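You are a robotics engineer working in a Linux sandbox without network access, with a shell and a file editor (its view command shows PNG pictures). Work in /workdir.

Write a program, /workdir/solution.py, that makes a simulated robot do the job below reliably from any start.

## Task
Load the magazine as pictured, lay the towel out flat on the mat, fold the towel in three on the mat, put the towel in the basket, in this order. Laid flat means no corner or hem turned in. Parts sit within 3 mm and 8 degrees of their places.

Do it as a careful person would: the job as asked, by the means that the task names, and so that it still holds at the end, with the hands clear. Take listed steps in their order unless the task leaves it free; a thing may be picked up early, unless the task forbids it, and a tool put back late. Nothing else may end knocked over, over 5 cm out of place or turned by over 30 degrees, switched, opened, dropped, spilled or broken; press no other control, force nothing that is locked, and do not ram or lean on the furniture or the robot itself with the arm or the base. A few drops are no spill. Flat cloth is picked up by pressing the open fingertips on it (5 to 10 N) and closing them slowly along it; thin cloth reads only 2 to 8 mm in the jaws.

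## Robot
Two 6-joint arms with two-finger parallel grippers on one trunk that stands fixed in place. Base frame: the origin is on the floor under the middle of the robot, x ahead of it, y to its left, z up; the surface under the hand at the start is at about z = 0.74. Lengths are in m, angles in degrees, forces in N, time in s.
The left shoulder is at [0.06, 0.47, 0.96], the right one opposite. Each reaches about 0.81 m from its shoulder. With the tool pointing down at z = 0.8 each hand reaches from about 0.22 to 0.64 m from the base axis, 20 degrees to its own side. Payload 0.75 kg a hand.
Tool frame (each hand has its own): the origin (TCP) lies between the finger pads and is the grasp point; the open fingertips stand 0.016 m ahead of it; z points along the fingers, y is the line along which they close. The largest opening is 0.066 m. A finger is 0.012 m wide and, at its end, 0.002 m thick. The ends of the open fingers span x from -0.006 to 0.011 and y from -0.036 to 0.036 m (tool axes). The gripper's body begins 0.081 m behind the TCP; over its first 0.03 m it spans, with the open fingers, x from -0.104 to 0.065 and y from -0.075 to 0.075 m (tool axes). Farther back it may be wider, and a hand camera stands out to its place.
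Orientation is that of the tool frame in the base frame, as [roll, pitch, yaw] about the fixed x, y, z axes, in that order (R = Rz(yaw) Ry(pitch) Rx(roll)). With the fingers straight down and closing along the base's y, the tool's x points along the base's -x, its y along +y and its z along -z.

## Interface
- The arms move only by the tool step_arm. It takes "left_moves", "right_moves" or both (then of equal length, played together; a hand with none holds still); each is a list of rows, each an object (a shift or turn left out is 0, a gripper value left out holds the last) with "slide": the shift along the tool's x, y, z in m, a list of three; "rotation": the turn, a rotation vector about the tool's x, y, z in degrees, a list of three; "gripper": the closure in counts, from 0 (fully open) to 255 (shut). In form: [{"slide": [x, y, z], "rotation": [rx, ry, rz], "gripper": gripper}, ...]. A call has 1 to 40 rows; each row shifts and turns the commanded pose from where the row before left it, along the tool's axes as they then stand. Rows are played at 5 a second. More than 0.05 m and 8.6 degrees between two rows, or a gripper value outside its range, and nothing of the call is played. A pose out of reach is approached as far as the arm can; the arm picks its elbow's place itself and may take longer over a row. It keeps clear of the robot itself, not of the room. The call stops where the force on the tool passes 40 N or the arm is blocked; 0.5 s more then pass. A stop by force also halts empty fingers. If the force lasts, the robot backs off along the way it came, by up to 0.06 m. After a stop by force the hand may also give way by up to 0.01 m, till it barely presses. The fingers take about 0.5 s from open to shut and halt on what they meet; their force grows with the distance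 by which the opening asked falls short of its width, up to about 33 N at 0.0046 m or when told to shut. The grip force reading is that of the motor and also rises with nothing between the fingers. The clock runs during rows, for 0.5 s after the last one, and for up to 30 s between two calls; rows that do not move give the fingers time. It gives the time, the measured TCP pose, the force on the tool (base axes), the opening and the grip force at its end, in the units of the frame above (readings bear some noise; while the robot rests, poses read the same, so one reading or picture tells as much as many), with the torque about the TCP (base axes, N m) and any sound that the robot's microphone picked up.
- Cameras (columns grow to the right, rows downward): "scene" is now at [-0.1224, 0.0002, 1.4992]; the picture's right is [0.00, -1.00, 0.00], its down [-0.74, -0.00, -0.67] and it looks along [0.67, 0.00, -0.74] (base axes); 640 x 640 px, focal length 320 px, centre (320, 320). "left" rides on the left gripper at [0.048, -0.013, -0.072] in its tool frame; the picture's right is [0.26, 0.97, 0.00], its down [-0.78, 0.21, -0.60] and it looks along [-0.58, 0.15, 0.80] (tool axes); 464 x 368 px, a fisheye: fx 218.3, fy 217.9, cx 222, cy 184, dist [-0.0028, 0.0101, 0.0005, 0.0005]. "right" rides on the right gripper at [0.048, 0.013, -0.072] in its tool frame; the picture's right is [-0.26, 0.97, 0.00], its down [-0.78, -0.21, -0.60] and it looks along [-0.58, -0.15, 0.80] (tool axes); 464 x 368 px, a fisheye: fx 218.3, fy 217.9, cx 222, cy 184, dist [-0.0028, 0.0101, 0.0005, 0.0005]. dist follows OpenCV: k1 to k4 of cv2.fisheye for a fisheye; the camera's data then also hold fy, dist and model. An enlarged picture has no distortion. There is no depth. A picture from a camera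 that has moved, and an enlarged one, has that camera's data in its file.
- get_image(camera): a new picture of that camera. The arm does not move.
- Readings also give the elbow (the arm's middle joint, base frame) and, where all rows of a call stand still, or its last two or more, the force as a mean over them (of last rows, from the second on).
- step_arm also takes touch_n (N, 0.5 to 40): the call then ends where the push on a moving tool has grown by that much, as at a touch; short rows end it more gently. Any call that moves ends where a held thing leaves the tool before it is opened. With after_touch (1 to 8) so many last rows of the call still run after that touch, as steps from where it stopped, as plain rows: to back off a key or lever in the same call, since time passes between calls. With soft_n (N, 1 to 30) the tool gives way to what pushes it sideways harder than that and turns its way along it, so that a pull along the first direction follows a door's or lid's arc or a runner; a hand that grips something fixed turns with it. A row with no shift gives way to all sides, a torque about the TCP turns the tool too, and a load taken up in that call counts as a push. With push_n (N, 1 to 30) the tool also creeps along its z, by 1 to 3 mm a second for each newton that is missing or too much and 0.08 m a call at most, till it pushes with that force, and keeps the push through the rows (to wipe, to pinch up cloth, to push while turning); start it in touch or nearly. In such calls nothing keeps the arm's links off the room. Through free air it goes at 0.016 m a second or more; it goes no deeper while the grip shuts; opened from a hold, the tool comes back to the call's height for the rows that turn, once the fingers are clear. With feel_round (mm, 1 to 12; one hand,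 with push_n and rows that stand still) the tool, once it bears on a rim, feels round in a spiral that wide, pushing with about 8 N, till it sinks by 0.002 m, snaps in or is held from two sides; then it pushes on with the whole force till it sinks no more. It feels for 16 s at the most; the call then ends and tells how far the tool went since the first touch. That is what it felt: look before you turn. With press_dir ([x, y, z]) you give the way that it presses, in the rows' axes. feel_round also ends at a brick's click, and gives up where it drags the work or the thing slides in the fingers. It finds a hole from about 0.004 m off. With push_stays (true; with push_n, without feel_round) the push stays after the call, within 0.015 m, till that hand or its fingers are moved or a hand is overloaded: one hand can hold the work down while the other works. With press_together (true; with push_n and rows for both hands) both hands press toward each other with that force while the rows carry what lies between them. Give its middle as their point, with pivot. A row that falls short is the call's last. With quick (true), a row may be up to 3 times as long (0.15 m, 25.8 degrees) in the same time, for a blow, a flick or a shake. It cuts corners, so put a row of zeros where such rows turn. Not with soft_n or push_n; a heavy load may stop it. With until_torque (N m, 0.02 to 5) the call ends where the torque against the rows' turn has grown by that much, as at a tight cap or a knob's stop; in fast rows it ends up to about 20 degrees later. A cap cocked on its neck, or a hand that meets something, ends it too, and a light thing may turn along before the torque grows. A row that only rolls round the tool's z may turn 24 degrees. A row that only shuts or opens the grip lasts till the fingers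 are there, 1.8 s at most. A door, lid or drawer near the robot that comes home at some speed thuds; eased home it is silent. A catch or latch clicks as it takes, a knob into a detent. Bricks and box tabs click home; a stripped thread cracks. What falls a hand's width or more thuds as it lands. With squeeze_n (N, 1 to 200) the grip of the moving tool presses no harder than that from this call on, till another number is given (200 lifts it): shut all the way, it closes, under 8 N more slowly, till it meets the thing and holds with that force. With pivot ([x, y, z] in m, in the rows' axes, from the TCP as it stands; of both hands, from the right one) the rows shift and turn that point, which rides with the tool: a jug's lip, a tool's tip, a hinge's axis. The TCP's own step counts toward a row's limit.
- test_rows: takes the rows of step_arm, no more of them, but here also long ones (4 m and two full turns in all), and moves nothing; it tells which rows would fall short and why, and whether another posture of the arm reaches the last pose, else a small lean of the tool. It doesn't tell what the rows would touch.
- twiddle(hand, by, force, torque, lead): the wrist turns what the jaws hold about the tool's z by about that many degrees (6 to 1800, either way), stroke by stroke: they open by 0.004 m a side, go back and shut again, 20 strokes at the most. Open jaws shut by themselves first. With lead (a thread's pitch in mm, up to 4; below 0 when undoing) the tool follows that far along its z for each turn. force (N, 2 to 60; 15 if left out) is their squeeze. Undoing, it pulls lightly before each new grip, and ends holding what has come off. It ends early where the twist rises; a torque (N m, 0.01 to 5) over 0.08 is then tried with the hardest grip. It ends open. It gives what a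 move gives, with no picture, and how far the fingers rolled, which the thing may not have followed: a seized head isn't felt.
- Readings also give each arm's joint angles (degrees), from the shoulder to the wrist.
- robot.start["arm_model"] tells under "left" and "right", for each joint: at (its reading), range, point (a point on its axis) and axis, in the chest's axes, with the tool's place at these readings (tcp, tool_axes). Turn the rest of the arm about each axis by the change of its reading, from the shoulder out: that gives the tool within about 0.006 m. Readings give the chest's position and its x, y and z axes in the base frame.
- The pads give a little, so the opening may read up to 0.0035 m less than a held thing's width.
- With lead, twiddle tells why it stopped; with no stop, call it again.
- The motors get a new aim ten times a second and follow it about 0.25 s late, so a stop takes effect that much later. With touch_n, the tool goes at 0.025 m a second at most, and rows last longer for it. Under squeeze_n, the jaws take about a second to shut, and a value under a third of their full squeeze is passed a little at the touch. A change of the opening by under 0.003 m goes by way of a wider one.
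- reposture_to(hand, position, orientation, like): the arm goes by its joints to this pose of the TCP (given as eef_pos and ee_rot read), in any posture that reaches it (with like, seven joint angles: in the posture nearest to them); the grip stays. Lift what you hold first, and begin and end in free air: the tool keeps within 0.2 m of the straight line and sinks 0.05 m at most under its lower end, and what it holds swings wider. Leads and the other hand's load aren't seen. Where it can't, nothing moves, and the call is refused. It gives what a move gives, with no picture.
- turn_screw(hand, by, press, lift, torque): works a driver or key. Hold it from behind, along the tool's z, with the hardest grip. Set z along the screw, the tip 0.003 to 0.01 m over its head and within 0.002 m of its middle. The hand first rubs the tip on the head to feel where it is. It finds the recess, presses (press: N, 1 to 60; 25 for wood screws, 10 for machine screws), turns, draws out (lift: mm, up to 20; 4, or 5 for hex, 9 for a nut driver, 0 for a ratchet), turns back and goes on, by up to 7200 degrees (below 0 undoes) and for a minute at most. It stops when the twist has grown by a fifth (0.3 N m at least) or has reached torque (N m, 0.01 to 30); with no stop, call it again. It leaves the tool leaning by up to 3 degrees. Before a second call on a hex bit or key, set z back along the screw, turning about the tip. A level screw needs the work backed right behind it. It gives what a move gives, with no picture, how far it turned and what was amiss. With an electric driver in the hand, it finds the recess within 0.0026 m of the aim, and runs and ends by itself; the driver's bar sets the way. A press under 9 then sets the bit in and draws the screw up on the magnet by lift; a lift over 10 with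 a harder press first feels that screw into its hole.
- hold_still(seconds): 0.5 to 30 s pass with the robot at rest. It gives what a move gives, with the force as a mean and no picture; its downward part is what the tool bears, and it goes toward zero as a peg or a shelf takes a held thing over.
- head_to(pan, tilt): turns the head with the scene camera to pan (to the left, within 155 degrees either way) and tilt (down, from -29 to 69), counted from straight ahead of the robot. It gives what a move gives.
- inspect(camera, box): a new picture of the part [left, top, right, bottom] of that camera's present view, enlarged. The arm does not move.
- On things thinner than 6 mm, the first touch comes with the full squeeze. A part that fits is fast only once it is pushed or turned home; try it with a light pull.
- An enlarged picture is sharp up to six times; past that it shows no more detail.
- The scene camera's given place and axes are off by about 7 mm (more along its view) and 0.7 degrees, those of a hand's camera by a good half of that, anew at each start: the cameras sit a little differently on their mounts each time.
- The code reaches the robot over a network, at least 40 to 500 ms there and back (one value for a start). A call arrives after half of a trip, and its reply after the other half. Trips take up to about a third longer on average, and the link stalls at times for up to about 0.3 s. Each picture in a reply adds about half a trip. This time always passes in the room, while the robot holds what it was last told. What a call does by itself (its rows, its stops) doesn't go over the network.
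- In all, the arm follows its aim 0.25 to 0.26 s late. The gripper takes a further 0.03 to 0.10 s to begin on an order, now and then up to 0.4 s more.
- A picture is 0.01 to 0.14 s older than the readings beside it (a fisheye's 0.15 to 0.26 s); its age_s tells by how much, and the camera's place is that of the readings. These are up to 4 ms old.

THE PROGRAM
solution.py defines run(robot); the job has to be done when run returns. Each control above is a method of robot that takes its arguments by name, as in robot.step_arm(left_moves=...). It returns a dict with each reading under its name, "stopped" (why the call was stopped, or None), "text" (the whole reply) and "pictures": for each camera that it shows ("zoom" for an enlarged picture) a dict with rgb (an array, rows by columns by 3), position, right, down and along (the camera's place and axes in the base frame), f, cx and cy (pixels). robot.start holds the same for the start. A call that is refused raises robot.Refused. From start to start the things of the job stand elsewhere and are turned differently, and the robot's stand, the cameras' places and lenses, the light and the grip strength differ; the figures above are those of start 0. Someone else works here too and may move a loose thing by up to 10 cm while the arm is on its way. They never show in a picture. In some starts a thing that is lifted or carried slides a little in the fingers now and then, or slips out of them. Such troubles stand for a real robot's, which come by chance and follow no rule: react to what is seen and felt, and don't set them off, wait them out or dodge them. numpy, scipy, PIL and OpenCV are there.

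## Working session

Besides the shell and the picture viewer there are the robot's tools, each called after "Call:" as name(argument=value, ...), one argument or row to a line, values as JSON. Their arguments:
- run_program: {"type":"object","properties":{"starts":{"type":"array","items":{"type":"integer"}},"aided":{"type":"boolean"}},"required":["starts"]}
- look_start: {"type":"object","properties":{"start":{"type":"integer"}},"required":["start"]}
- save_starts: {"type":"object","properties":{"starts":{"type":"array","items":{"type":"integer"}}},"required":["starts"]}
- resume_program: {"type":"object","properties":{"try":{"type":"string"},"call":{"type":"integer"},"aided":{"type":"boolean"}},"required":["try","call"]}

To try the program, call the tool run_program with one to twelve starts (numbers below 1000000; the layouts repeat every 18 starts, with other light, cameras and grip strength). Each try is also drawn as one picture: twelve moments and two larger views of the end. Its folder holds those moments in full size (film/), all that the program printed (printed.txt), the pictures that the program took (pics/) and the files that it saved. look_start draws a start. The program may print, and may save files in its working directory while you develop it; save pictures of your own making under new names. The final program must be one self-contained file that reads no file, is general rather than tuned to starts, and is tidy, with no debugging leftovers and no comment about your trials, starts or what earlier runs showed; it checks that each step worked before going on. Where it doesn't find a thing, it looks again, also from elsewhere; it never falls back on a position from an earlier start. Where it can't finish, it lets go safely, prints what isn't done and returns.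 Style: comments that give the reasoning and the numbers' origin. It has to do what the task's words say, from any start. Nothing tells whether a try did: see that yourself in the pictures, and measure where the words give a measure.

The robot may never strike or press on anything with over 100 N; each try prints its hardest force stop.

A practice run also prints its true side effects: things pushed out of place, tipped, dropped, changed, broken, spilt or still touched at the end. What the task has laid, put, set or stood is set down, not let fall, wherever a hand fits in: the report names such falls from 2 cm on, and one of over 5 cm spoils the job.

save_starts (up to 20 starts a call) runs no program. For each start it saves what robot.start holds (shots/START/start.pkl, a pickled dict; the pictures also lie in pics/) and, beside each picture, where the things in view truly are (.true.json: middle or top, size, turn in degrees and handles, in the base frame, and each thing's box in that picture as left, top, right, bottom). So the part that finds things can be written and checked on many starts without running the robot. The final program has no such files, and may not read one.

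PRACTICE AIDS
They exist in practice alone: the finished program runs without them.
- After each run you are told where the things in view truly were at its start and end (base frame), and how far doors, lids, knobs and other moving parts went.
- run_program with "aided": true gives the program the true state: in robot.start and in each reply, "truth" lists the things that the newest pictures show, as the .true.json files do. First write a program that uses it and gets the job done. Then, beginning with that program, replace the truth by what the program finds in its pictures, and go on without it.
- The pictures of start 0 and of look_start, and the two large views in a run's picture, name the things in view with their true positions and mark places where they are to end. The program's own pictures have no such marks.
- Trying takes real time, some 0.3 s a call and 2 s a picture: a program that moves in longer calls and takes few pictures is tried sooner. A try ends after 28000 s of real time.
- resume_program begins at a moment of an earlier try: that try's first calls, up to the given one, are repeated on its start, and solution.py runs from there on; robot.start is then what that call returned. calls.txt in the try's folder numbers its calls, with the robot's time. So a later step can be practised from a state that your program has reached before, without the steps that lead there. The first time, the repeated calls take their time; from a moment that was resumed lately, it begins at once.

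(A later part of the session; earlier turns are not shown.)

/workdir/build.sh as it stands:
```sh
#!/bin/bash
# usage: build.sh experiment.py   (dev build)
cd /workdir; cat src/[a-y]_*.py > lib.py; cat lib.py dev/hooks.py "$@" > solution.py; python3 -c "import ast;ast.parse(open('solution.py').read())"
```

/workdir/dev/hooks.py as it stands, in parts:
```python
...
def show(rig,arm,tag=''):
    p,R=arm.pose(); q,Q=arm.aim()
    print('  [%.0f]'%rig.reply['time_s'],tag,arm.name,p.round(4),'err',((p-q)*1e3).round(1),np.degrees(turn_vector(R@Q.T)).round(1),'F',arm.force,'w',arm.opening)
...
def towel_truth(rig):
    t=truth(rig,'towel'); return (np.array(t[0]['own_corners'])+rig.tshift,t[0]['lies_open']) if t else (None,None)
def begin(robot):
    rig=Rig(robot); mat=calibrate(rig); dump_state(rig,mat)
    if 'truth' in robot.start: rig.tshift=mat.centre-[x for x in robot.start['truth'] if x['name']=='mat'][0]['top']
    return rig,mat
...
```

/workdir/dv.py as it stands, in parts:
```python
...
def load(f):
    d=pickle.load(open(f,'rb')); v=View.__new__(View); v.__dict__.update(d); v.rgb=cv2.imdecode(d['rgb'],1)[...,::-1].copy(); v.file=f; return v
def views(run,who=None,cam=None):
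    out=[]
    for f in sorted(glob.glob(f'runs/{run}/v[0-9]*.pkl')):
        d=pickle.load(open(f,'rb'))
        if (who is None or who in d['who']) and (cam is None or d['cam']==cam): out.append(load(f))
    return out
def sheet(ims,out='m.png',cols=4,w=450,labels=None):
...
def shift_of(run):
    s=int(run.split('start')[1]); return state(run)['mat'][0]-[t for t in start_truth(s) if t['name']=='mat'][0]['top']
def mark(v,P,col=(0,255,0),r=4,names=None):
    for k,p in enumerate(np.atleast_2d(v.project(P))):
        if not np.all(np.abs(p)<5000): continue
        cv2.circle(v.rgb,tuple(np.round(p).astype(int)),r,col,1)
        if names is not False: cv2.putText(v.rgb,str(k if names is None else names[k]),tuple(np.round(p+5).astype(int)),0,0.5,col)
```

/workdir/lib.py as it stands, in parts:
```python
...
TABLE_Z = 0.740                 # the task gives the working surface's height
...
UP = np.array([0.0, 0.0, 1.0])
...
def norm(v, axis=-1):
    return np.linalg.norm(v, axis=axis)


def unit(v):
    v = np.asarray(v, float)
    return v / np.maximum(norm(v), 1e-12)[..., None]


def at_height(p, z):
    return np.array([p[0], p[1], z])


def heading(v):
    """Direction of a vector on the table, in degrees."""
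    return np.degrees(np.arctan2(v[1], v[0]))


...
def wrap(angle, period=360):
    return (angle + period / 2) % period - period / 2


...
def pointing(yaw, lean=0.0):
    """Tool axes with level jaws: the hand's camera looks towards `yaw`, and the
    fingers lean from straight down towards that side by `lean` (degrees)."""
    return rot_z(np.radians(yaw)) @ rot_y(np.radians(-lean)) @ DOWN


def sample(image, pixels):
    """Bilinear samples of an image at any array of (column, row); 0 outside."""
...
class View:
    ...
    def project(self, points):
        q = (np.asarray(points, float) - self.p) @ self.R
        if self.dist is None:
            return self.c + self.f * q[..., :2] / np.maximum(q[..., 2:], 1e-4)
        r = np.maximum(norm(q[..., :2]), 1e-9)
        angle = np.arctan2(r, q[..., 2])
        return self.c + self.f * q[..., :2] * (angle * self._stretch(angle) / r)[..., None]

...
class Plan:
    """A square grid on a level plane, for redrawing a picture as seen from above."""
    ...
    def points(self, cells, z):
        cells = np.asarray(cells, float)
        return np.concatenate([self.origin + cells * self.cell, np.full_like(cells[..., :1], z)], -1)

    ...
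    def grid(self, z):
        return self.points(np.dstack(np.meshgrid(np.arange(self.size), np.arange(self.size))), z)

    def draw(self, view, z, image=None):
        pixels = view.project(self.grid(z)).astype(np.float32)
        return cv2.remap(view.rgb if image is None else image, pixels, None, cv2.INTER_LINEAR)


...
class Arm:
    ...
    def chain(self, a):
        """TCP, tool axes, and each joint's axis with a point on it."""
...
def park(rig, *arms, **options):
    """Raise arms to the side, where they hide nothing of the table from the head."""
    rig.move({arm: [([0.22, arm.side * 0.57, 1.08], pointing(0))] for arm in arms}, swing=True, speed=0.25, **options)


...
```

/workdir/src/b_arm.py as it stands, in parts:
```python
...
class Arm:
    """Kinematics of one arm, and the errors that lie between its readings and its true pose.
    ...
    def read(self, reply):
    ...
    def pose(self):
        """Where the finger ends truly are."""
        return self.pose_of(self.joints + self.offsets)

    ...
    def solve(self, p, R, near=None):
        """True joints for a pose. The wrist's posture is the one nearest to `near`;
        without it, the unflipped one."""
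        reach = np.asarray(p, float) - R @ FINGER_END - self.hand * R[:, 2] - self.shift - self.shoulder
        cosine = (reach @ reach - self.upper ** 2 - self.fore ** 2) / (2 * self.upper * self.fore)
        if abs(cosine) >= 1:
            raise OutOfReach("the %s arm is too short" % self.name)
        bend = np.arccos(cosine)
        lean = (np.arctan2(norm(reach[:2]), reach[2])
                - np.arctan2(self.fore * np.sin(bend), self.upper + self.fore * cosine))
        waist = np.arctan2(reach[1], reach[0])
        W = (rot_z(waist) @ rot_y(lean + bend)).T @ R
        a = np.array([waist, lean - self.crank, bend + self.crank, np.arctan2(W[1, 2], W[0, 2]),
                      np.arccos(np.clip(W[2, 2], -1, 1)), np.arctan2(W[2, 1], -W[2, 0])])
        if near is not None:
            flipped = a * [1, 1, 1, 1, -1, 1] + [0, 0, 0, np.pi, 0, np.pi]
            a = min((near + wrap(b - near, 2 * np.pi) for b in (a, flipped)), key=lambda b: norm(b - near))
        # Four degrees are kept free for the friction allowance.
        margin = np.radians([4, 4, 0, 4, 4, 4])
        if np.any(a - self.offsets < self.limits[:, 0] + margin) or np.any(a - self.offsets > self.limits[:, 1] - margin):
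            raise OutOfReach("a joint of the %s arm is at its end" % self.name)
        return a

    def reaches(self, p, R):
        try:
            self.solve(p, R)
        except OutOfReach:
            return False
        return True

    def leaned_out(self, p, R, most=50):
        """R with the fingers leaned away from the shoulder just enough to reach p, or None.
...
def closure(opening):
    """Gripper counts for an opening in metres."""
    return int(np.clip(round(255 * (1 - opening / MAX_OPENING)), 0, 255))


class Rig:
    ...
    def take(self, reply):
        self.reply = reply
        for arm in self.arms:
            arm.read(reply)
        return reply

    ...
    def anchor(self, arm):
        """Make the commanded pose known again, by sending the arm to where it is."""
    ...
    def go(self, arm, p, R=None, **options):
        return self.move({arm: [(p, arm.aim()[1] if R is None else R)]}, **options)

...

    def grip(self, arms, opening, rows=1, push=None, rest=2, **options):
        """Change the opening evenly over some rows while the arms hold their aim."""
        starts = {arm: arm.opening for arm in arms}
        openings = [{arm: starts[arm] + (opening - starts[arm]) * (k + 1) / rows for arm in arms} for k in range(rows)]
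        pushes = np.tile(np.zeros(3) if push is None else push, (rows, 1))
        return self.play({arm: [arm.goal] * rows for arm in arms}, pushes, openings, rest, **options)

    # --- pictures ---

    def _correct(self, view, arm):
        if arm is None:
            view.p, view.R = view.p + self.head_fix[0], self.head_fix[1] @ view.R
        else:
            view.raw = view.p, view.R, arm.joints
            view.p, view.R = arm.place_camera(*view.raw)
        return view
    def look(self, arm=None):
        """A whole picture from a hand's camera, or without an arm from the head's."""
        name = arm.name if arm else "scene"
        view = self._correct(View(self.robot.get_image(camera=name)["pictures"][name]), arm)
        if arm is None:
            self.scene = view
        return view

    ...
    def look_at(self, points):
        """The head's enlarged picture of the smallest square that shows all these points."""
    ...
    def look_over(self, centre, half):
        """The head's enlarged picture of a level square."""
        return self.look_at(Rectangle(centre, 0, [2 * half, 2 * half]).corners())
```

Call:
resume_program(
  try="010_start0",
  call=55,
  aided=true,
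)

```text
start 0: the program ran to its end; ended at 421 s after 123 calls; force stops 0; side effects: none; picture: runs/011_start0/film.png
truly, at the start (base frame, m): plain weld tip middle [0.448, 0.213, 0.751], turned 18.0 degrees; plain weld tip middle [0.493, 0.367, 0.751], turned -99.0 degrees; plain weld tip middle [0.407, 0.33, 0.751], turned 72.0 degrees; plain weld tip middle [0.455, 0.5, 0.751], turned 86.0 degrees; plain weld tip middle [0.417, 0.292, 0.751], turned 19.0 degrees; coated weld tip middle [0.507, 0.185, 0.751], turned -117.0 degrees; coated weld tip middle [0.344, 0.35, 0.751], turned -109.0 degrees; coated weld tip middle [0.396, 0.485, 0.751], turned -16.0 degrees; coated weld tip middle [0.432, 0.372, 0.751], turned 55.0 degrees; coated weld tip middle [0.478, 0.319, 0.751], turned 169.0 degrees; magazine cover middle [0.62, 0.415, 0.75], turned 9.0 degrees; towel middle [0.464, -0.33, 0.759], its own corners [[0.489, -0.303, 0.741], [0.511, -0.411, 0.741], [0.496, -0.441, 0.748], [0.361, -0.245, 0.741]], 35% lying open; mat top [0.52, -0.025, 0.744], turned -90.0 degrees; basket top [0.672, -0.422, 0.744], turned -93.0 degrees
truly, at the end (base frame, m): plain weld tip middle [0.448, 0.213, 0.751], turned 18.0 degrees; plain weld tip middle [0.493, 0.367, 0.751], turned -99.0 degrees; plain weld tip middle [0.407, 0.33, 0.751], turned 72.0 degrees; plain weld tip middle [0.455, 0.5, 0.751], turned 86.0 degrees; plain weld tip middle [0.417, 0.292, 0.751], turned 19.0 degrees; coated weld tip middle [0.507, 0.185, 0.751], turned -117.0 degrees; coated weld tip middle [0.344, 0.35, 0.751], turned -109.0 degrees; coated weld tip middle [0.396, 0.485, 0.751], turned -16.0 degrees; coated weld tip middle [0.432, 0.372, 0.751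], turned 55.0 degrees; coated weld tip middle [0.478, 0.319, 0.751], turned 169.0 degrees; magazine cover middle [0.62, 0.415, 0.75], turned 9.0 degrees; towel middle [0.443, -0.296, 0.755], its own corners [[0.483, -0.31, 0.741], [0.549, -0.389, 0.741], [0.341, -0.41, 0.741], [0.374, -0.197, 0.748]], 41% lying open; mat top [0.52, -0.025, 0.744], turned -90.0 degrees; basket top [0.672, -0.422, 0.744], turned -93.0 degrees; basket middle [0.672, -0.422, 0.76], turned -93.0 degrees
0 0.066 0.045 pn 7 10 0.0 False {} | F 4.6 7.1 0 12.0 z 0.7439 w 0.0026 29.2 -> 0.0026 corner z 0.819
1 0.05 0.04 pn 7 10 0.0 False {} | F 4.8 5.8 0 11.4 z 0.7439 w 0.0022 33.4 -> 0.0022 corner z 0.805
2 0.032 0.03 pn 7 10 0.0 False {} | F 4.8 4.9 0 11.2 z 0.7439 w 0.0019 33.1 -> 0.0019 corner z 0.778
3 0.05 0.04 ff 2.5 10 0.0 False {} | F 4.6 10.3 12.5 14.5 z 0.7443 w 0.0026 8.2 -> 0.0026 corner z 0.820
  [282] {'stopped': 'stopped in row 4 (right hand): the held thing left the tool; the commanded pose is now the measured one', 'stopped in row 4 (right hand)': 'the held thing left the tool; the commanded pose is now the measured one'}
4 0.032 0.03 ff 2.5 10 0.0 False {} | F 3.9 4.9 14.2 15.3 z 0.7438 w 0.0034 4.1 -> 0.0 corner z 0.750
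  [308] {'stopped': 'stopped in row 11 (right hand): the held thing left the tool; the commanded pose is now the measured one', 'stopped in row 11 (right hand)': 'the held thing left the tool; the commanded pose is now the measured one'}
5 0.05 0.04 ff 2.5 10 0.002 False {} | F 4.8 10.3 19.2 -0.5 z 0.7438 w 0.0026 3.1 -> 0.0026 corner z 0.806
6 0.05 0.04 ff 2.5 10 0 True {} | F 5.3 15.6 18.6 13.7 z 0.7436 w 0.0031 21.8 -> 0.0031 corner z 0.786
7 0.05 0.04 ff 0 10 0.0 False {} | F 5.1 10.9 10.8 14.6 z 0.7459 w 0.0067 22.1 -> 0.0038 corner z 0.803
9 0.05 0.04 ff 2.5 10 0.0 False {'squeeze_n': 10} | F 4.4 11.0 16.5 13.1 z 0.7445 w 0.0091 9.6 -> 0.0053 corner z 0.818
wall 339
```

```bash
cd /workdir && ls runs | tail -4 && cat > t6.py <<'E'
from dv import *
V=views('011_start0','trial')
Z=[v for v in V if v.cam=='right' and v.who[-1]=='enlarge']; U=[v for v in V if v.cam=='right' and v.who[-1]=='look']; S=[v for v in V if v.cam=='scene']
for v in U: v.rgb=v.rgb[20:300,85:365]
k=(0,1,2,4,6)
sheet([Z[i] for i in k]+[U[i] for i in k]+[S[i+1] for i in k],cols=5,w=360)
E
python3 t6.py
```

```text
010_start0
010_start12
010_start8
011_start0
```

View /workdir/m.png

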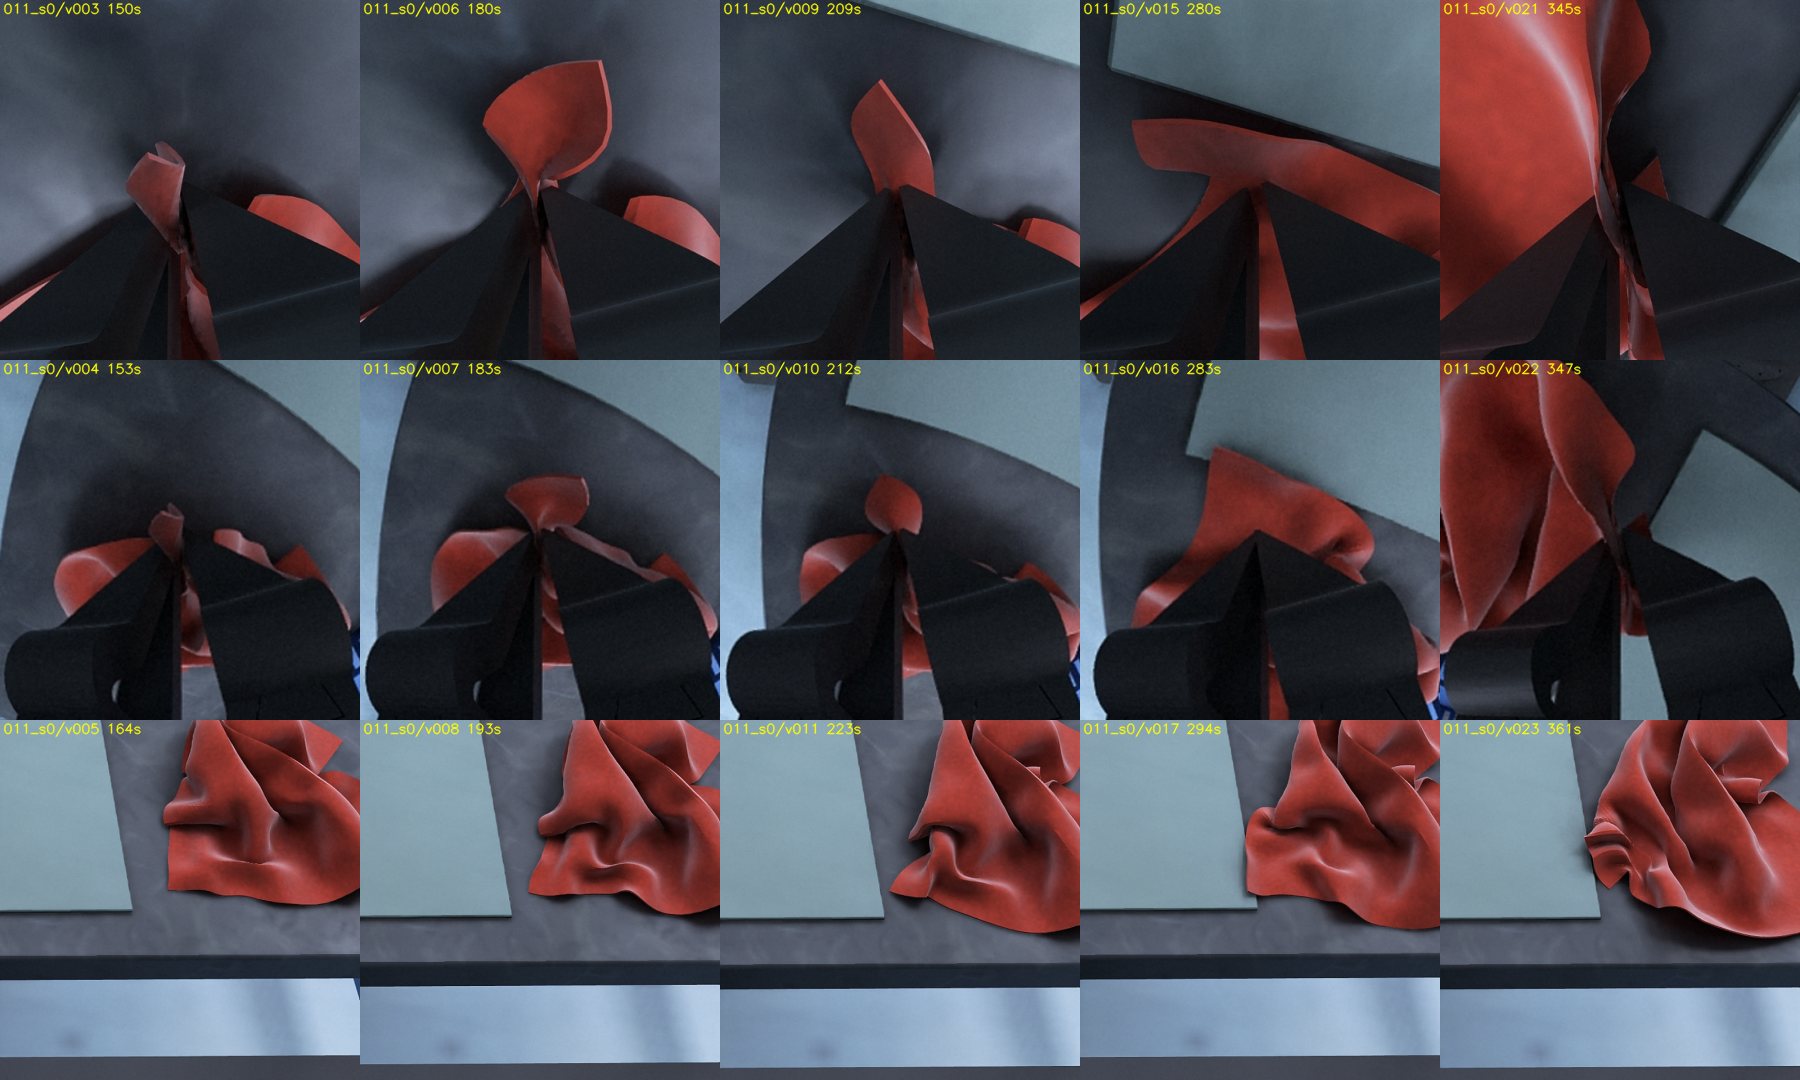

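```bash
cd /workdir && python3 - <<'E'
from dv import *
st=pickle.load(open('shots/0/start.pkl','rb'))
for n in('left','right'): print(np.degrees(Arm(n,st).limits).round().tolist())
s=open('src/b_arm.py').read()
s=s.replace('''        """True joints for a pose. The wrist's posture is the one nearest to `near`;
        without it, the unflipped one."""''','''        """True joints for a pose. The wrist's posture is the one nearest to `near`;
        without it, the one with the forearm rolled least."""''')
s=s.replace('''        if near is not None:
            flipped = a * [1, 1, 1, 1, -1, 1] + [0, 0, 0, np.pi, 0, np.pi]
            a = min((near + wrap(b - near, 2 * np.pi) for b in (a, flipped)), key=lambda b: norm(b - near))
''','''        both = a, wrap(a * [1, 1, 1, 1, -1, 1] + [0, 0, 0, np.pi, 0, np.pi], 2 * np.pi)
        if near is None:
            a = min(both, key=lambda b: abs(b[3]))
        else:
            a = min((near + wrap(b - near, 2 * np.pi) for b in both), key=lambda b: norm(b - near))
''')
s=s.replace('''    # --- pictures ---''','''    def pinch(self, arms, rows=10, **options):
        """Press the open finger ends on the cloth with 7 N and shut them in 2 s, as the task advises."""
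        moves = {}
        for arm in arms:
            counts = [closure(arm.opening)] * 6 + list(np.linspace(closure(arm.opening), 255, rows + 1)[1:]) + [255] * 3
            moves[arm.name + "_moves"] = [{"gripper": int(count)} for count in counts]
        self.take(self.robot.step_arm(**moves, push_n=7, **options))
        for arm in arms:
            self.anchor(arm)

    # --- pictures ---''')
open('src/b_arm.py','w').write(s)
E
cat > dev/e10.py <<'E'
def inward_of(v,c,r=0.04):
    im=v.rgb.astype(float); red=(im[...,0]>1.5*im[...,1])&(im[...,0]>40)
    pl=Plan(c,r,0.001); m=pl.draw(v,TABLE_Z,red.astype(np.uint8))>0; G=pl.grid(TABLE_Z); m&=norm(G-at_height(c,TABLE_Z))<r
    return unit(at_height(G[m].mean(0)-c,0))
def pinch(rig,arm,p,R,opening=0.04):
    rig.go(arm,p+[0,0,0.07],R,swing=True,opening=opening)
    rig.go(arm,p+[0,0,0.012],speed=0.1); rig.go(arm,p,speed=0.03); rig.pinch([arm])
    rig.go(arm,p+[0,0,0.05],speed=0.06); show(rig,arm,'up')
def tt(rig,ref=0):
    c,o=towel_truth(rig); print(rig.robot.n,None if c is None else ((c-ref)*1000).round().astype(int).tolist(),o)
def main(robot):
    rig,mat=begin(robot); L,Rr=rig.arms
    rig.look(); C,_=towel_truth(rig)
    v=rig.look_over(C.mean(0),0.17); inward=inward_of(v,C[3]); yaw=20+wrap(heading(inward)-20,180)
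    p=at_height(C[3]+0.033*inward,TABLE_Z+0.004)
    pinch(rig,Rr,p,pointing(yaw))
    rig.go(Rr,at_height(p,0.95),speed=0.12)
    H=np.array([0.38,-0.10,1.21])
    for yaw in (10,95,50):
        rig.go(Rr,H,pointing(yaw,65),speed=0.15,swing=True,rest=8); rig.look_at([H+[0,0.2,0.03],H-[0,0.2,0.47]]); tt(rig,H)
    for q,yaw in (((0.30,0.12,0.98),-70),((0.46,0.12,0.98),-100)):
        q=np.array(q)
        if L.reaches(q,pointing(yaw,60)): rig.go(L,q,pointing(yaw,60),swing=True,rest=2,opening=0.066); rig.look(L)
    park(rig,L)
    a=np.array([mat.centre[0]-0.06,mat.centre[1]+0.05,1.17]); b=np.array([mat.centre[0]-0.06,mat.centre[1]-0.32,0.78])
    Ra=Rr.leaned_out(a,pointing(50,50),40)
    rig.go(Rr,a,Ra,swing=True,rest=3)
    rig.go(Rr,(a+b)/2-[0,0.03,0],pointing(50,35),speed=0.12); rig.go(Rr,b,pointing(50,0),speed=0.12); rig.look_over(mat.centre-[0.05,0.12,0],0.27); tt(rig)
    rig.go(Rr,at_height(b,0.755)); rig.grip([Rr],0.04); rig.go(Rr,at_height(b,0.9)); park(rig,Rr); rig.look_over(mat.centre-[0.05,0.12,0],0.27); tt(rig)
E
./build.sh dev/e10.py
```

```text
[[-175.0, 175.0], [-104.0, 70.0], [23.0, 178.0], [-175.0, 175.0], [-105.0, 126.0], [-175.0, 175.0]]
[[-175.0, 175.0], [-104.0, 70.0], [23.0, 178.0], [-175.0, 175.0], [-105.0, 126.0], [-175.0, 175.0]]
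```

Call:
run_program(
  starts=[0,12,8,5],
  aided=true,
)

```text
start 0: the program ran to its end; ended at 188 s after 76 calls; force stops 0; side effects: none; picture: runs/012_start0/film.png
truly, at the start (base frame, m): plain weld tip middle [0.448, 0.213, 0.751], turned 18.0 degrees; plain weld tip middle [0.493, 0.367, 0.751], turned -99.0 degrees; plain weld tip middle [0.407, 0.33, 0.751], turned 72.0 degrees; plain weld tip middle [0.455, 0.5, 0.751], turned 86.0 degrees; plain weld tip middle [0.417, 0.292, 0.751], turned 19.0 degrees; coated weld tip middle [0.507, 0.185, 0.751], turned -117.0 degrees; coated weld tip middle [0.344, 0.35, 0.751], turned -109.0 degrees; coated weld tip middle [0.396, 0.485, 0.751], turned -16.0 degrees; coated weld tip middle [0.432, 0.372, 0.751], turned 55.0 degrees; coated weld tip middle [0.478, 0.319, 0.751], turned 169.0 degrees; magazine cover middle [0.62, 0.415, 0.75], turned 9.0 degrees; towel middle [0.464, -0.33, 0.759], its own corners [[0.489, -0.303, 0.741], [0.511, -0.411, 0.741], [0.496, -0.441, 0.748], [0.361, -0.245, 0.741]], 35% lying open; mat top [0.52, -0.025, 0.744], turned -90.0 degrees; basket top [0.672, -0.422, 0.744], turned -93.0 degrees
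truly, at the end (base frame, m): plain weld tip middle [0.448, 0.213, 0.751], turned 18.0 degrees; plain weld tip middle [0.493, 0.367, 0.751], turned -99.0 degrees; plain weld tip middle [0.407, 0.33, 0.751], turned 72.0 degrees; plain weld tip middle [0.455, 0.5, 0.751], turned 86.0 degrees; plain weld tip middle [0.417, 0.292, 0.751], turned 19.0 degrees; coated weld tip middle [0.507, 0.185, 0.751], turned -117.0 degrees; coated weld tip middle [0.344, 0.35, 0.751], turned -109.0 degrees; coated weld tip middle [0.396, 0.485, 0.751], turned -16.0 degrees; coated weld tip middle [0.432, 0.372, 0.751], turned 55.0 degrees; coated weld tip middle [0.478, 0.319, 0.751], turned 169.0 degrees; magazine cover middle [0.62, 0.415, 0.75], turned 9.0 degrees; towel middle [0.453, -0.201, 0.755], its own corners [[0.537, -0.134, 0.745], [0.445, -0.06, 0.745], [0.535, -0.139, 0.745], [0.405, -0.344, 0.746]], 38% lying open; mat top [0.52, -0.025, 0.744], turned -90.0 degrees; basket top [0.672, -0.422, 0.744], turned -93.0 degrees
  [128] up right [ 0.3853 -0.2654  0.7945] err [1.4 0.8 0.5] [0.1 0.  0.2] F [ 0.4 -0.3 -8.1] w 0.0022
58 [[17, 70, -257], [-53, 6, -383], [94, 2, -258], [-28, -10, -16]] 0.13
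60 [[-74, 20, -253], [8, -47, -381], [-3, 98, -254], [10, -27, -16]] 0.13
62 [[-45, 68, -256], [-26, -44, -384], [66, 75, -257], [-12, -24, -18]] 0.14
71 [[537, -129, 753], [445, -57, 745], [535, -136, 745], [450, -363, 797]] 0.37
76 [[537, -131, 745], [445, -57, 745], [535, -136, 745], [405, -341, 746]] 0.38
wall 246

start 12: the program ran to its end; ended at 149 s after 76 calls; force stops 0; side effects: none; picture: runs/012_start12/film.png
truly, at the start (base frame, m): plain weld tip middle [0.592, 0.374, 0.751], turned -171.0 degrees; plain weld tip middle [0.618, 0.328, 0.751], turned 44.0 degrees; plain weld tip middle [0.461, 0.468, 0.751], turned 170.0 degrees; plain weld tip middle [0.562, 0.465, 0.751], turned 171.0 degrees; plain weld tip middle [0.515, 0.436, 0.751], turned 6.0 degrees; coated weld tip middle [0.436, 0.27, 0.751], turned 121.0 degrees; coated weld tip middle [0.478, 0.231, 0.751], turned -17.0 degrees; coated weld tip middle [0.412, 0.15, 0.751], turned -105.0 degrees; coated weld tip middle [0.428, 0.228, 0.751], turned -52.0 degrees; coated weld tip middle [0.45, 0.352, 0.751], turned -47.0 degrees; magazine cover middle [0.699, 0.447, 0.75], turned -59.0 degrees; towel middle [0.484, -0.377, 0.758], its own corners [[0.477, -0.354, 0.741], [0.525, -0.459, 0.741], [0.521, -0.489, 0.747], [0.403, -0.283, 0.741]], 32% lying open; mat top [0.57, -0.075, 0.744], turned -90.0 degrees; basket top [0.686, -0.462, 0.744], turned -89.0 degrees
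truly, at the end (base frame, m): plain weld tip middle [0.592, 0.374, 0.751], turned -171.0 degrees; plain weld tip middle [0.618, 0.328, 0.751], turned 44.0 degrees; plain weld tip middle [0.461, 0.468, 0.751], turned 170.0 degrees; plain weld tip middle [0.562, 0.465, 0.751], turned 171.0 degrees; plain weld tip middle [0.515, 0.436, 0.751], turned 6.0 degrees; coated weld tip middle [0.436, 0.27, 0.751], turned 121.0 degrees; coated weld tip middle [0.478, 0.231, 0.751], turned -17.0 degrees; coated weld tip middle [0.412, 0.15, 0.751], turned -105.0 degrees; coated weld tip middle [0.428, 0.228, 0.751], turned -52.0 degrees; coated weld tip middle [0.45, 0.352, 0.751], turned -47.0 degrees; magazine cover middle [0.699, 0.447, 0.75], turned -59.0 degrees; towel middle [0.52, -0.232, 0.756], its own corners [[0.513, -0.253, 0.747], [0.541, -0.053, 0.745], [0.5, -0.256, 0.745], [0.498, -0.427, 0.745]], 46% lying open; mat top [0.57, -0.075, 0.744], turned -90.0 degrees; basket top [0.686, -0.462, 0.744], turned -89.0 degrees
  [97] up right [ 0.4208 -0.3122  0.7949] err [ 0.1 -0.2  0.9] [-0.  -0.1 -0.2] F [-2.3 -1.2 -7.7] w 0.0022
58 [[-48, -23, -260], [64, 0, -381], [-60, -27, -264], [-27, -12, -12]] 0.17
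60 [[50, -44, -255], [-30, 53, -382], [63, -54, -259], [8, -27, -16]] 0.17
62 [[-25, -56, -262], [32, 50, -385], [-30, -69, -265], [-18, -20, -18]] 0.17
71 [[511, -255, 747], [541, -54, 745], [499, -258, 745], [493, -414, 796]] 0.44
76 [[512, -255, 747], [540, -55, 745], [499, -258, 745], [497, -429, 745]] 0.46
wall 205

start 8: the program ran to its end; ended at 180 s after 76 calls; force stops 0; side effects: none; picture: runs/012_start8/film.png
truly, at the start (base frame, m): plain weld tip middle [0.367, 0.072, 0.751], turned 4.0 degrees; plain weld tip middle [0.26, 0.442, 0.751], turned 58.0 degrees; plain weld tip middle [0.288, 0.188, 0.751], turned 12.0 degrees; plain weld tip middle [0.293, 0.254, 0.751], turned 110.0 degrees; plain weld tip middle [0.279, 0.098, 0.751], turned 110.0 degrees; coated weld tip middle [0.268, 0.358, 0.751], turned 131.0 degrees; coated weld tip middle [0.434, 0.419, 0.751], turned 133.0 degrees; coated weld tip middle [0.396, 0.156, 0.751], turned -138.0 degrees; coated weld tip middle [0.388, 0.112, 0.751], turned -144.0 degrees; coated weld tip middle [0.25, 0.145, 0.751], turned -117.0 degrees; magazine cover middle [0.601, 0.309, 0.75], turned -152.0 degrees; towel middle [0.351, -0.501, 0.759], its own corners [[0.407, -0.472, 0.741], [0.331, -0.597, 0.741], [0.306, -0.621, 0.747], [0.32, -0.372, 0.743]], 35% lying open; mat top [0.42, -0.125, 0.744], turned -90.0 degrees; basket top [0.715, -0.447, 0.744], turned -82.0 degrees
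truly, at the end (base frame, m): plain weld tip middle [0.367, 0.072, 0.751], turned 4.0 degrees; plain weld tip middle [0.26, 0.442, 0.751], turned 58.0 degrees; plain weld tip middle [0.288, 0.188, 0.751], turned 12.0 degrees; plain weld tip middle [0.293, 0.254, 0.751], turned 110.0 degrees; plain weld tip middle [0.279, 0.098, 0.751], turned 110.0 degrees; coated weld tip middle [0.268, 0.358, 0.751], turned 131.0 degrees; coated weld tip middle [0.434, 0.419, 0.751], turned 133.0 degrees; coated weld tip middle [0.396, 0.156, 0.751], turned -138.0 degrees; coated weld tip middle [0.388, 0.112, 0.751], turned -144.0 degrees; coated weld tip middle [0.25, 0.145, 0.751], turned -117.0 degrees; magazine cover middle [0.601, 0.309, 0.75], turned -152.0 degrees; towel middle [0.337, -0.281, 0.759], its own corners [[0.355, -0.218, 0.76], [0.331, -0.138, 0.745], [0.402, -0.27, 0.745], [0.373, -0.444, 0.752]], 32% lying open; mat top [0.42, -0.125, 0.744], turned -90.0 degrees; basket top [0.715, -0.447, 0.744], turned -82.0 degrees
  [119] up right [ 0.3247 -0.4076  0.7942] err [1.5 1.3 0.2] [-0.   0.1  0.2] F [-0.5 -0.6 -8.9] w 0.0022
58 [[51, 46, -239], [-37, 8, -379], [55, -48, -244], [-7, -2, 26]] 0.14
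60 [[-36, 57, -240], [-13, -39, -377], [59, 41, -242], [0, -5, 27]] 0.14
62 [[12, 67, -244], [-31, -26, -381], [74, -7, -247], [-4, -1, 23]] 0.14
71 [[360, -222, 756], [334, -143, 745], [405, -274, 745], [382, -429, 795]] 0.29
76 [[358, -222, 760], [334, -142, 745], [405, -274, 745], [376, -448, 752]] 0.32
wall 241

start 5: the program ran to its end; ended at 158 s after 76 calls; force stops 0; side effects: none; picture: runs/012_start5/film.png
truly, at the start (base frame, m): plain weld tip middle [0.389, 0.132, 0.751], turned -145.0 degrees; plain weld tip middle [0.304, 0.164, 0.751], turned 139.0 degrees; plain weld tip middle [0.282, 0.103, 0.751], turned 98.0 degrees; plain weld tip middle [0.272, 0.254, 0.751], turned -67.0 degrees; plain weld tip middle [0.345, 0.191, 0.751], turned 173.0 degrees; coated weld tip middle [0.348, 0.143, 0.751], turned -19.0 degrees; coated weld tip middle [0.336, 0.352, 0.751], turned 48.0 degrees; coated weld tip middle [0.281, 0.217, 0.751], turned 81.0 degrees; coated weld tip middle [0.283, 0.3, 0.751], turned -116.0 degrees; coated weld tip middle [0.33, 0.309, 0.751], turned 51.0 degrees; magazine cover middle [0.489, 0.378, 0.75], turned -173.0 degrees; towel middle [0.385, -0.507, 0.76], its own corners [[0.385, -0.482, 0.741], [0.403, -0.596, 0.741], [0.406, -0.61, 0.743], [0.316, -0.433, 0.745]], 29% lying open; mat top [0.42, -0.125, 0.744], turned -90.0 degrees; basket top [0.564, -0.529, 0.744], turned -85.0 degrees
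truly, at the end (base frame, m): plain weld tip middle [0.389, 0.132, 0.751], turned -145.0 degrees; plain weld tip middle [0.304, 0.164, 0.751], turned 139.0 degrees; plain weld tip middle [0.282, 0.103, 0.751], turned 98.0 degrees; plain weld tip middle [0.272, 0.254, 0.751], turned -67.0 degrees; plain weld tip middle [0.345, 0.191, 0.751], turned 173.0 degrees; coated weld tip middle [0.348, 0.143, 0.751], turned -19.0 degrees; coated weld tip middle [0.336, 0.352, 0.751], turned 48.0 degrees; coated weld tip middle [0.281, 0.217, 0.751], turned 81.0 degrees; coated weld tip middle [0.283, 0.3, 0.751], turned -116.0 degrees; coated weld tip middle [0.33, 0.309, 0.751], turned 51.0 degrees; magazine cover middle [0.489, 0.378, 0.75], turned -173.0 degrees; towel middle [0.363, -0.322, 0.758], its own corners [[0.359, -0.265, 0.753], [0.353, -0.165, 0.747], [0.393, -0.248, 0.745], [0.402, -0.483, 0.742]], 37% lying open; mat top [0.42, -0.125, 0.744], turned -90.0 degrees; basket top [0.564, -0.529, 0.744], turned -85.0 degrees
  [105] up right [ 0.3197 -0.4635  0.7939] err [ 0.5  0.4 -0.1] [-0.  -0.3  0.1] F [-0.3 -0.5 -8.1] w 0.0023
58 [[-14, -5, -199], [38, 3, -301], [30, -6, -229], [-14, -20, -26]] 0.13
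60 [[16, 3, -198], [-12, 53, -300], [7, 39, -227], [21, -7, -27]] 0.14
62 [[8, -8, -200], [27, 47, -301], [30, 23, -229], [8, -24, -27]] 0.13
71 [[341, -264, 756], [355, -167, 769], [383, -248, 745], [364, -465, 741]] 0.33
76 [[349, -265, 753], [343, -165, 747], [383, -248, 745], [392, -483, 742]] 0.37
wall 234
```

```bash
cd /workdir && cat > t6.py <<'E'
from dv import *
ims=[]
for s in (0,12,8,5):
    V=[v for v in views(f'012_start{s}') if 'calibrate' not in v.who and 'calibrate_arm' not in v.who][2:]
    for v in V:
        t=[t for t in v.truth if t['name']=='towel']
        if t: mark(v,np.array(t[0]['own_corners'])+shift_of(f'012_start{s}'))
    ims+=[V[i] for i in (0,2,1,3,4,6)]
sheet(ims,cols=6,w=330)
E
python3 t6.py
```

```text
(no output)
```

View /workdir/m.png

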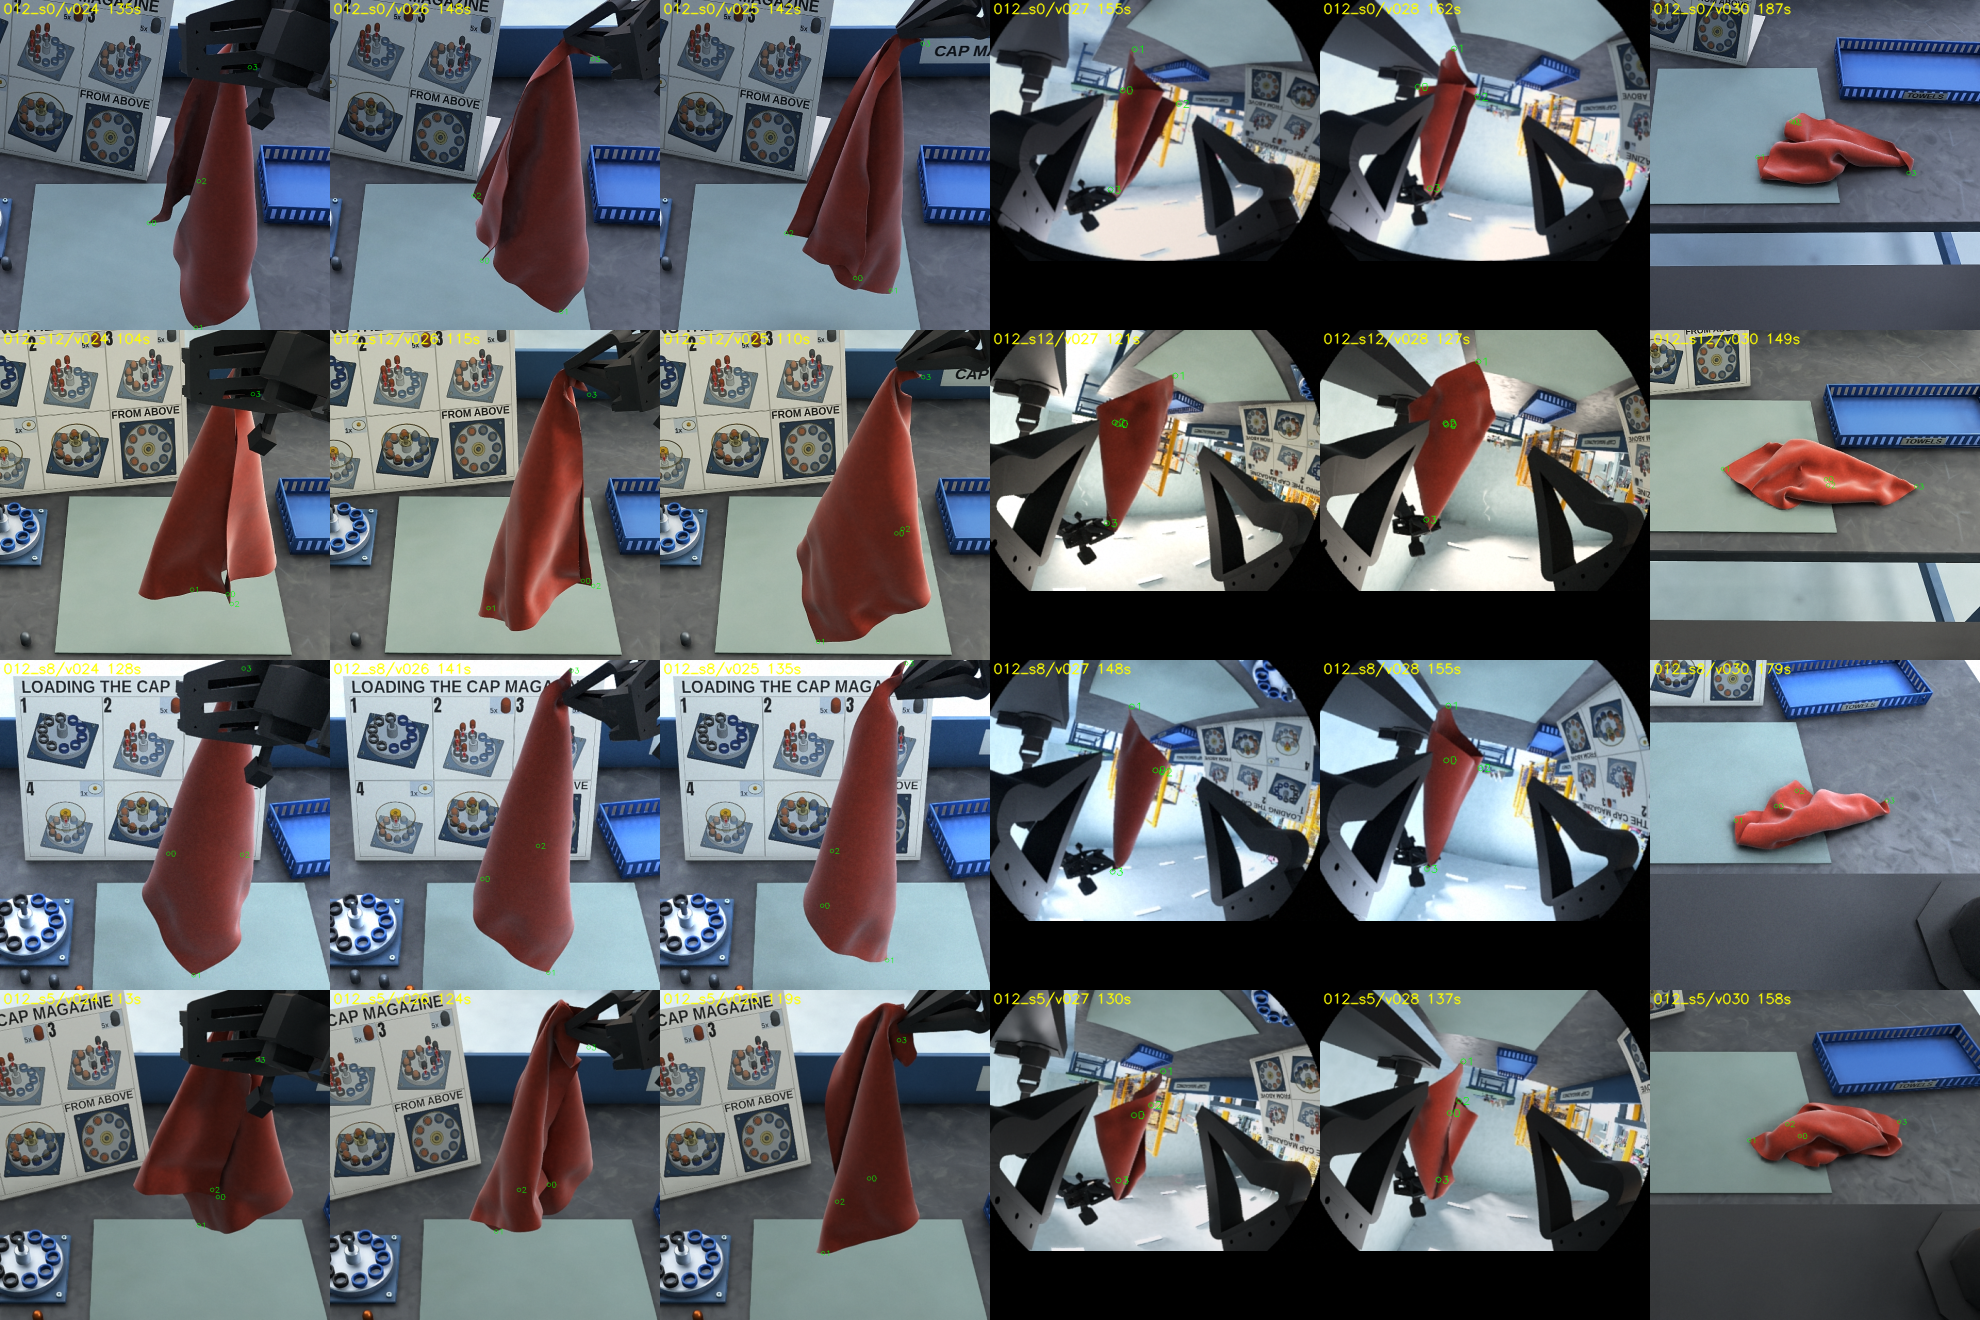

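```bash
cd /workdir && cat > t6.py <<'E'
from dv import *
V=[v for v in views('010_start12') if v.who[-3:]==['main','look_at','enlarge']][:2]
ims=[]
for v,ax in zip(V,(0,1)):
    p,R=v.poses['left']; z=np.arange(-0.24,0.02,0.0003); u=np.arange(-0.13,0.13,0.0003)
    G=p+z[None,:,None]*R[:,2]+u[:,None,None]*R[:,ax]
    im=sample(v.rgb,v.project(G)); im=(255*(im/255.)**0.6).astype(np.uint8).copy()
    for k in np.arange(-0.24,0.02,0.02): c=int((k+0.24)/0.0003); cv2.line(im,(c,0),(c,900),(0,255,0),1); cv2.putText(im,'%d'%round(k*1e3),(c+2,860),0,0.45,(255,255,0))
    for k in np.arange(-0.12,0.13,0.02): c=int((k+0.13)/0.0003); cv2.line(im,(0,c),(900,c),(0,255,0),1); cv2.putText(im,'%d'%round(k*1e3),(825,c-2),0,0.45,(255,0,0))
    ims.append(im)
sheet(ims,cols=2,w=867)
E
python3 t6.py
```

```text
(no output)
```

View /workdir/m.png

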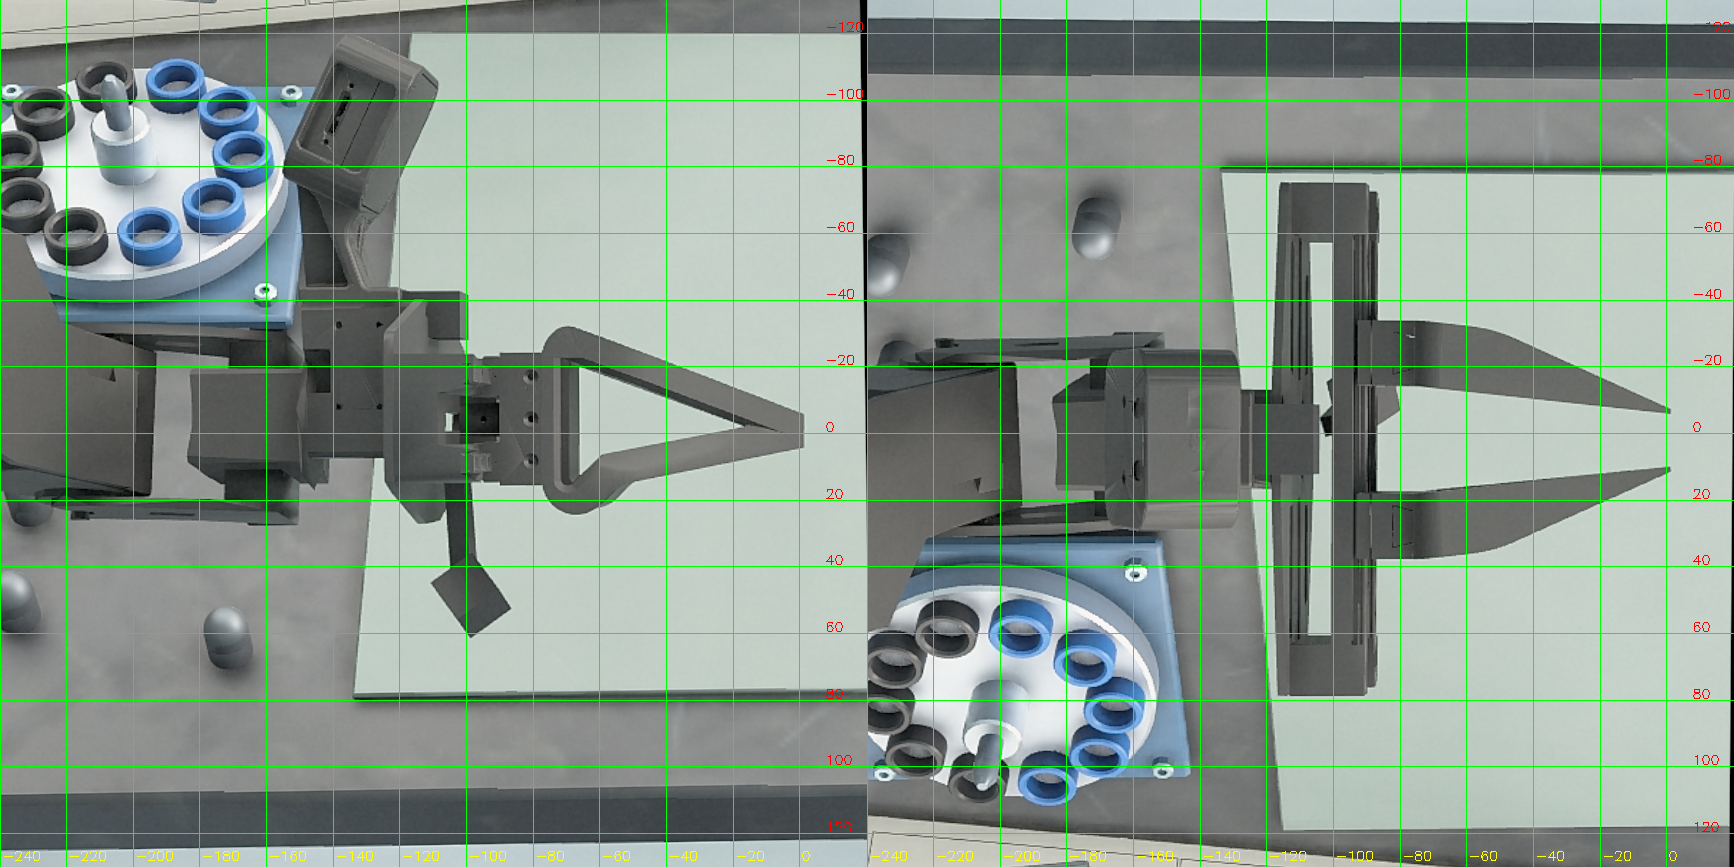

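```bash
cd /workdir && cat > t9.py <<'E'
from dv import *
import sys
st=pickle.load(open('shots/0/start.pkl','rb')); A={n:Arm(n,st) for n in('left','right')}
D=[]
for f in sorted(glob.glob('runs/0*/lags.pkl')):
    if f[5:8]<sys.argv[1]: continue
    for name,goal,drift,lag,last,rest,tot in pickle.load(open(f,'rb')):
        arm=A[name]; p,R,axes,points=arm.chain(goal)
        if p[2]<0.772: continue
        w=[(0.8,(points[1]+points[2])/2),(0.7,(points[2]+points[3])/2),(0.9,p-0.13*R[:,2])]
        tq=[sum(9.81*m*(axes[j]@np.cross(points[j]-c,UP)) for m,c in w[min(j,3)-1:]) if j else 0 for j in range(6)]
        D.append((f,name,np.degrees(lag),drift,np.degrees(last),np.array(tq),np.degrees(arm.lag(goal,drift)),rest))
print(len(D))
Y=np.array([d[2] for d in D]);dr=np.array([d[3] for d in D]);la=np.array([d[4] for d in D]);tq=np.array([d[5] for d in D]);old=np.array([d[6] for d in D])
for j in range(6):
    sp=np.tanh(la[:,j]/1.5)
    X=np.c_[np.ones(len(D)),tq[:,j],dr[:,j],dr[:,j]*np.abs(tq[:,j]),sp,sp*np.abs(tq[:,j])]
    c=np.linalg.lstsq(X,Y[:,j],rcond=None)[0]; r=Y[:,j]-X@c
    c2=np.linalg.lstsq(X[:,:4],Y[:,j],rcond=None)[0]; r2=Y[:,j]-X[:,:4]@c2
    print(j,'old',(Y[:,j]-old[:,j]).mean().round(2),(Y[:,j]-old[:,j]).std().round(2),'new',c2.round(3),r2.std().round(2),'| speed',c.round(3),r.std().round(2),'tq',tq[:,j].min().round(1),tq[:,j].max().round(1))
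E
python3 t9.py 009
```

```text
509
0 old -0.03 0.23 new [-0.027  0.     0.186  0.   ] 0.21 | speed [-0.029  0.     0.091  0.     0.169  0.   ] 0.2 tq 0.0 0.0
1 old 0.01 0.37 new [-0.088 -0.183  0.608  0.074] 0.26 | speed [-0.03  -0.191  0.208  0.112  0.48  -0.039] 0.25 tq 1.2 9.6
2 old -0.06 0.39 new [-0.337 -0.001  0.364  0.002] 0.39 | speed [-0.359  0.003  0.631 -0.145 -0.169  0.158] 0.36 tq 2.1 4.2
3 old 0.05 0.23 new [ 0.034 -2.013  0.049 -0.827] 0.17 | speed [ 0.026 -2.2   -0.002 -1.156  0.178 -0.186] 0.16 tq -0.5 0.5
4 old 0.03 0.29 new [ 0.052 -0.692  0.178  0.014] 0.28 | speed [ 0.047 -0.645  0.081 -0.142  0.16   0.177] 0.27 tq -0.5 0.6
5 old -0.02 0.3 new [-0.019 -0.     0.206 -0.   ] 0.29 | speed [-0.018 -0.     0.054  0.     0.202  0.   ] 0.28 tq -0.0 0.0
```

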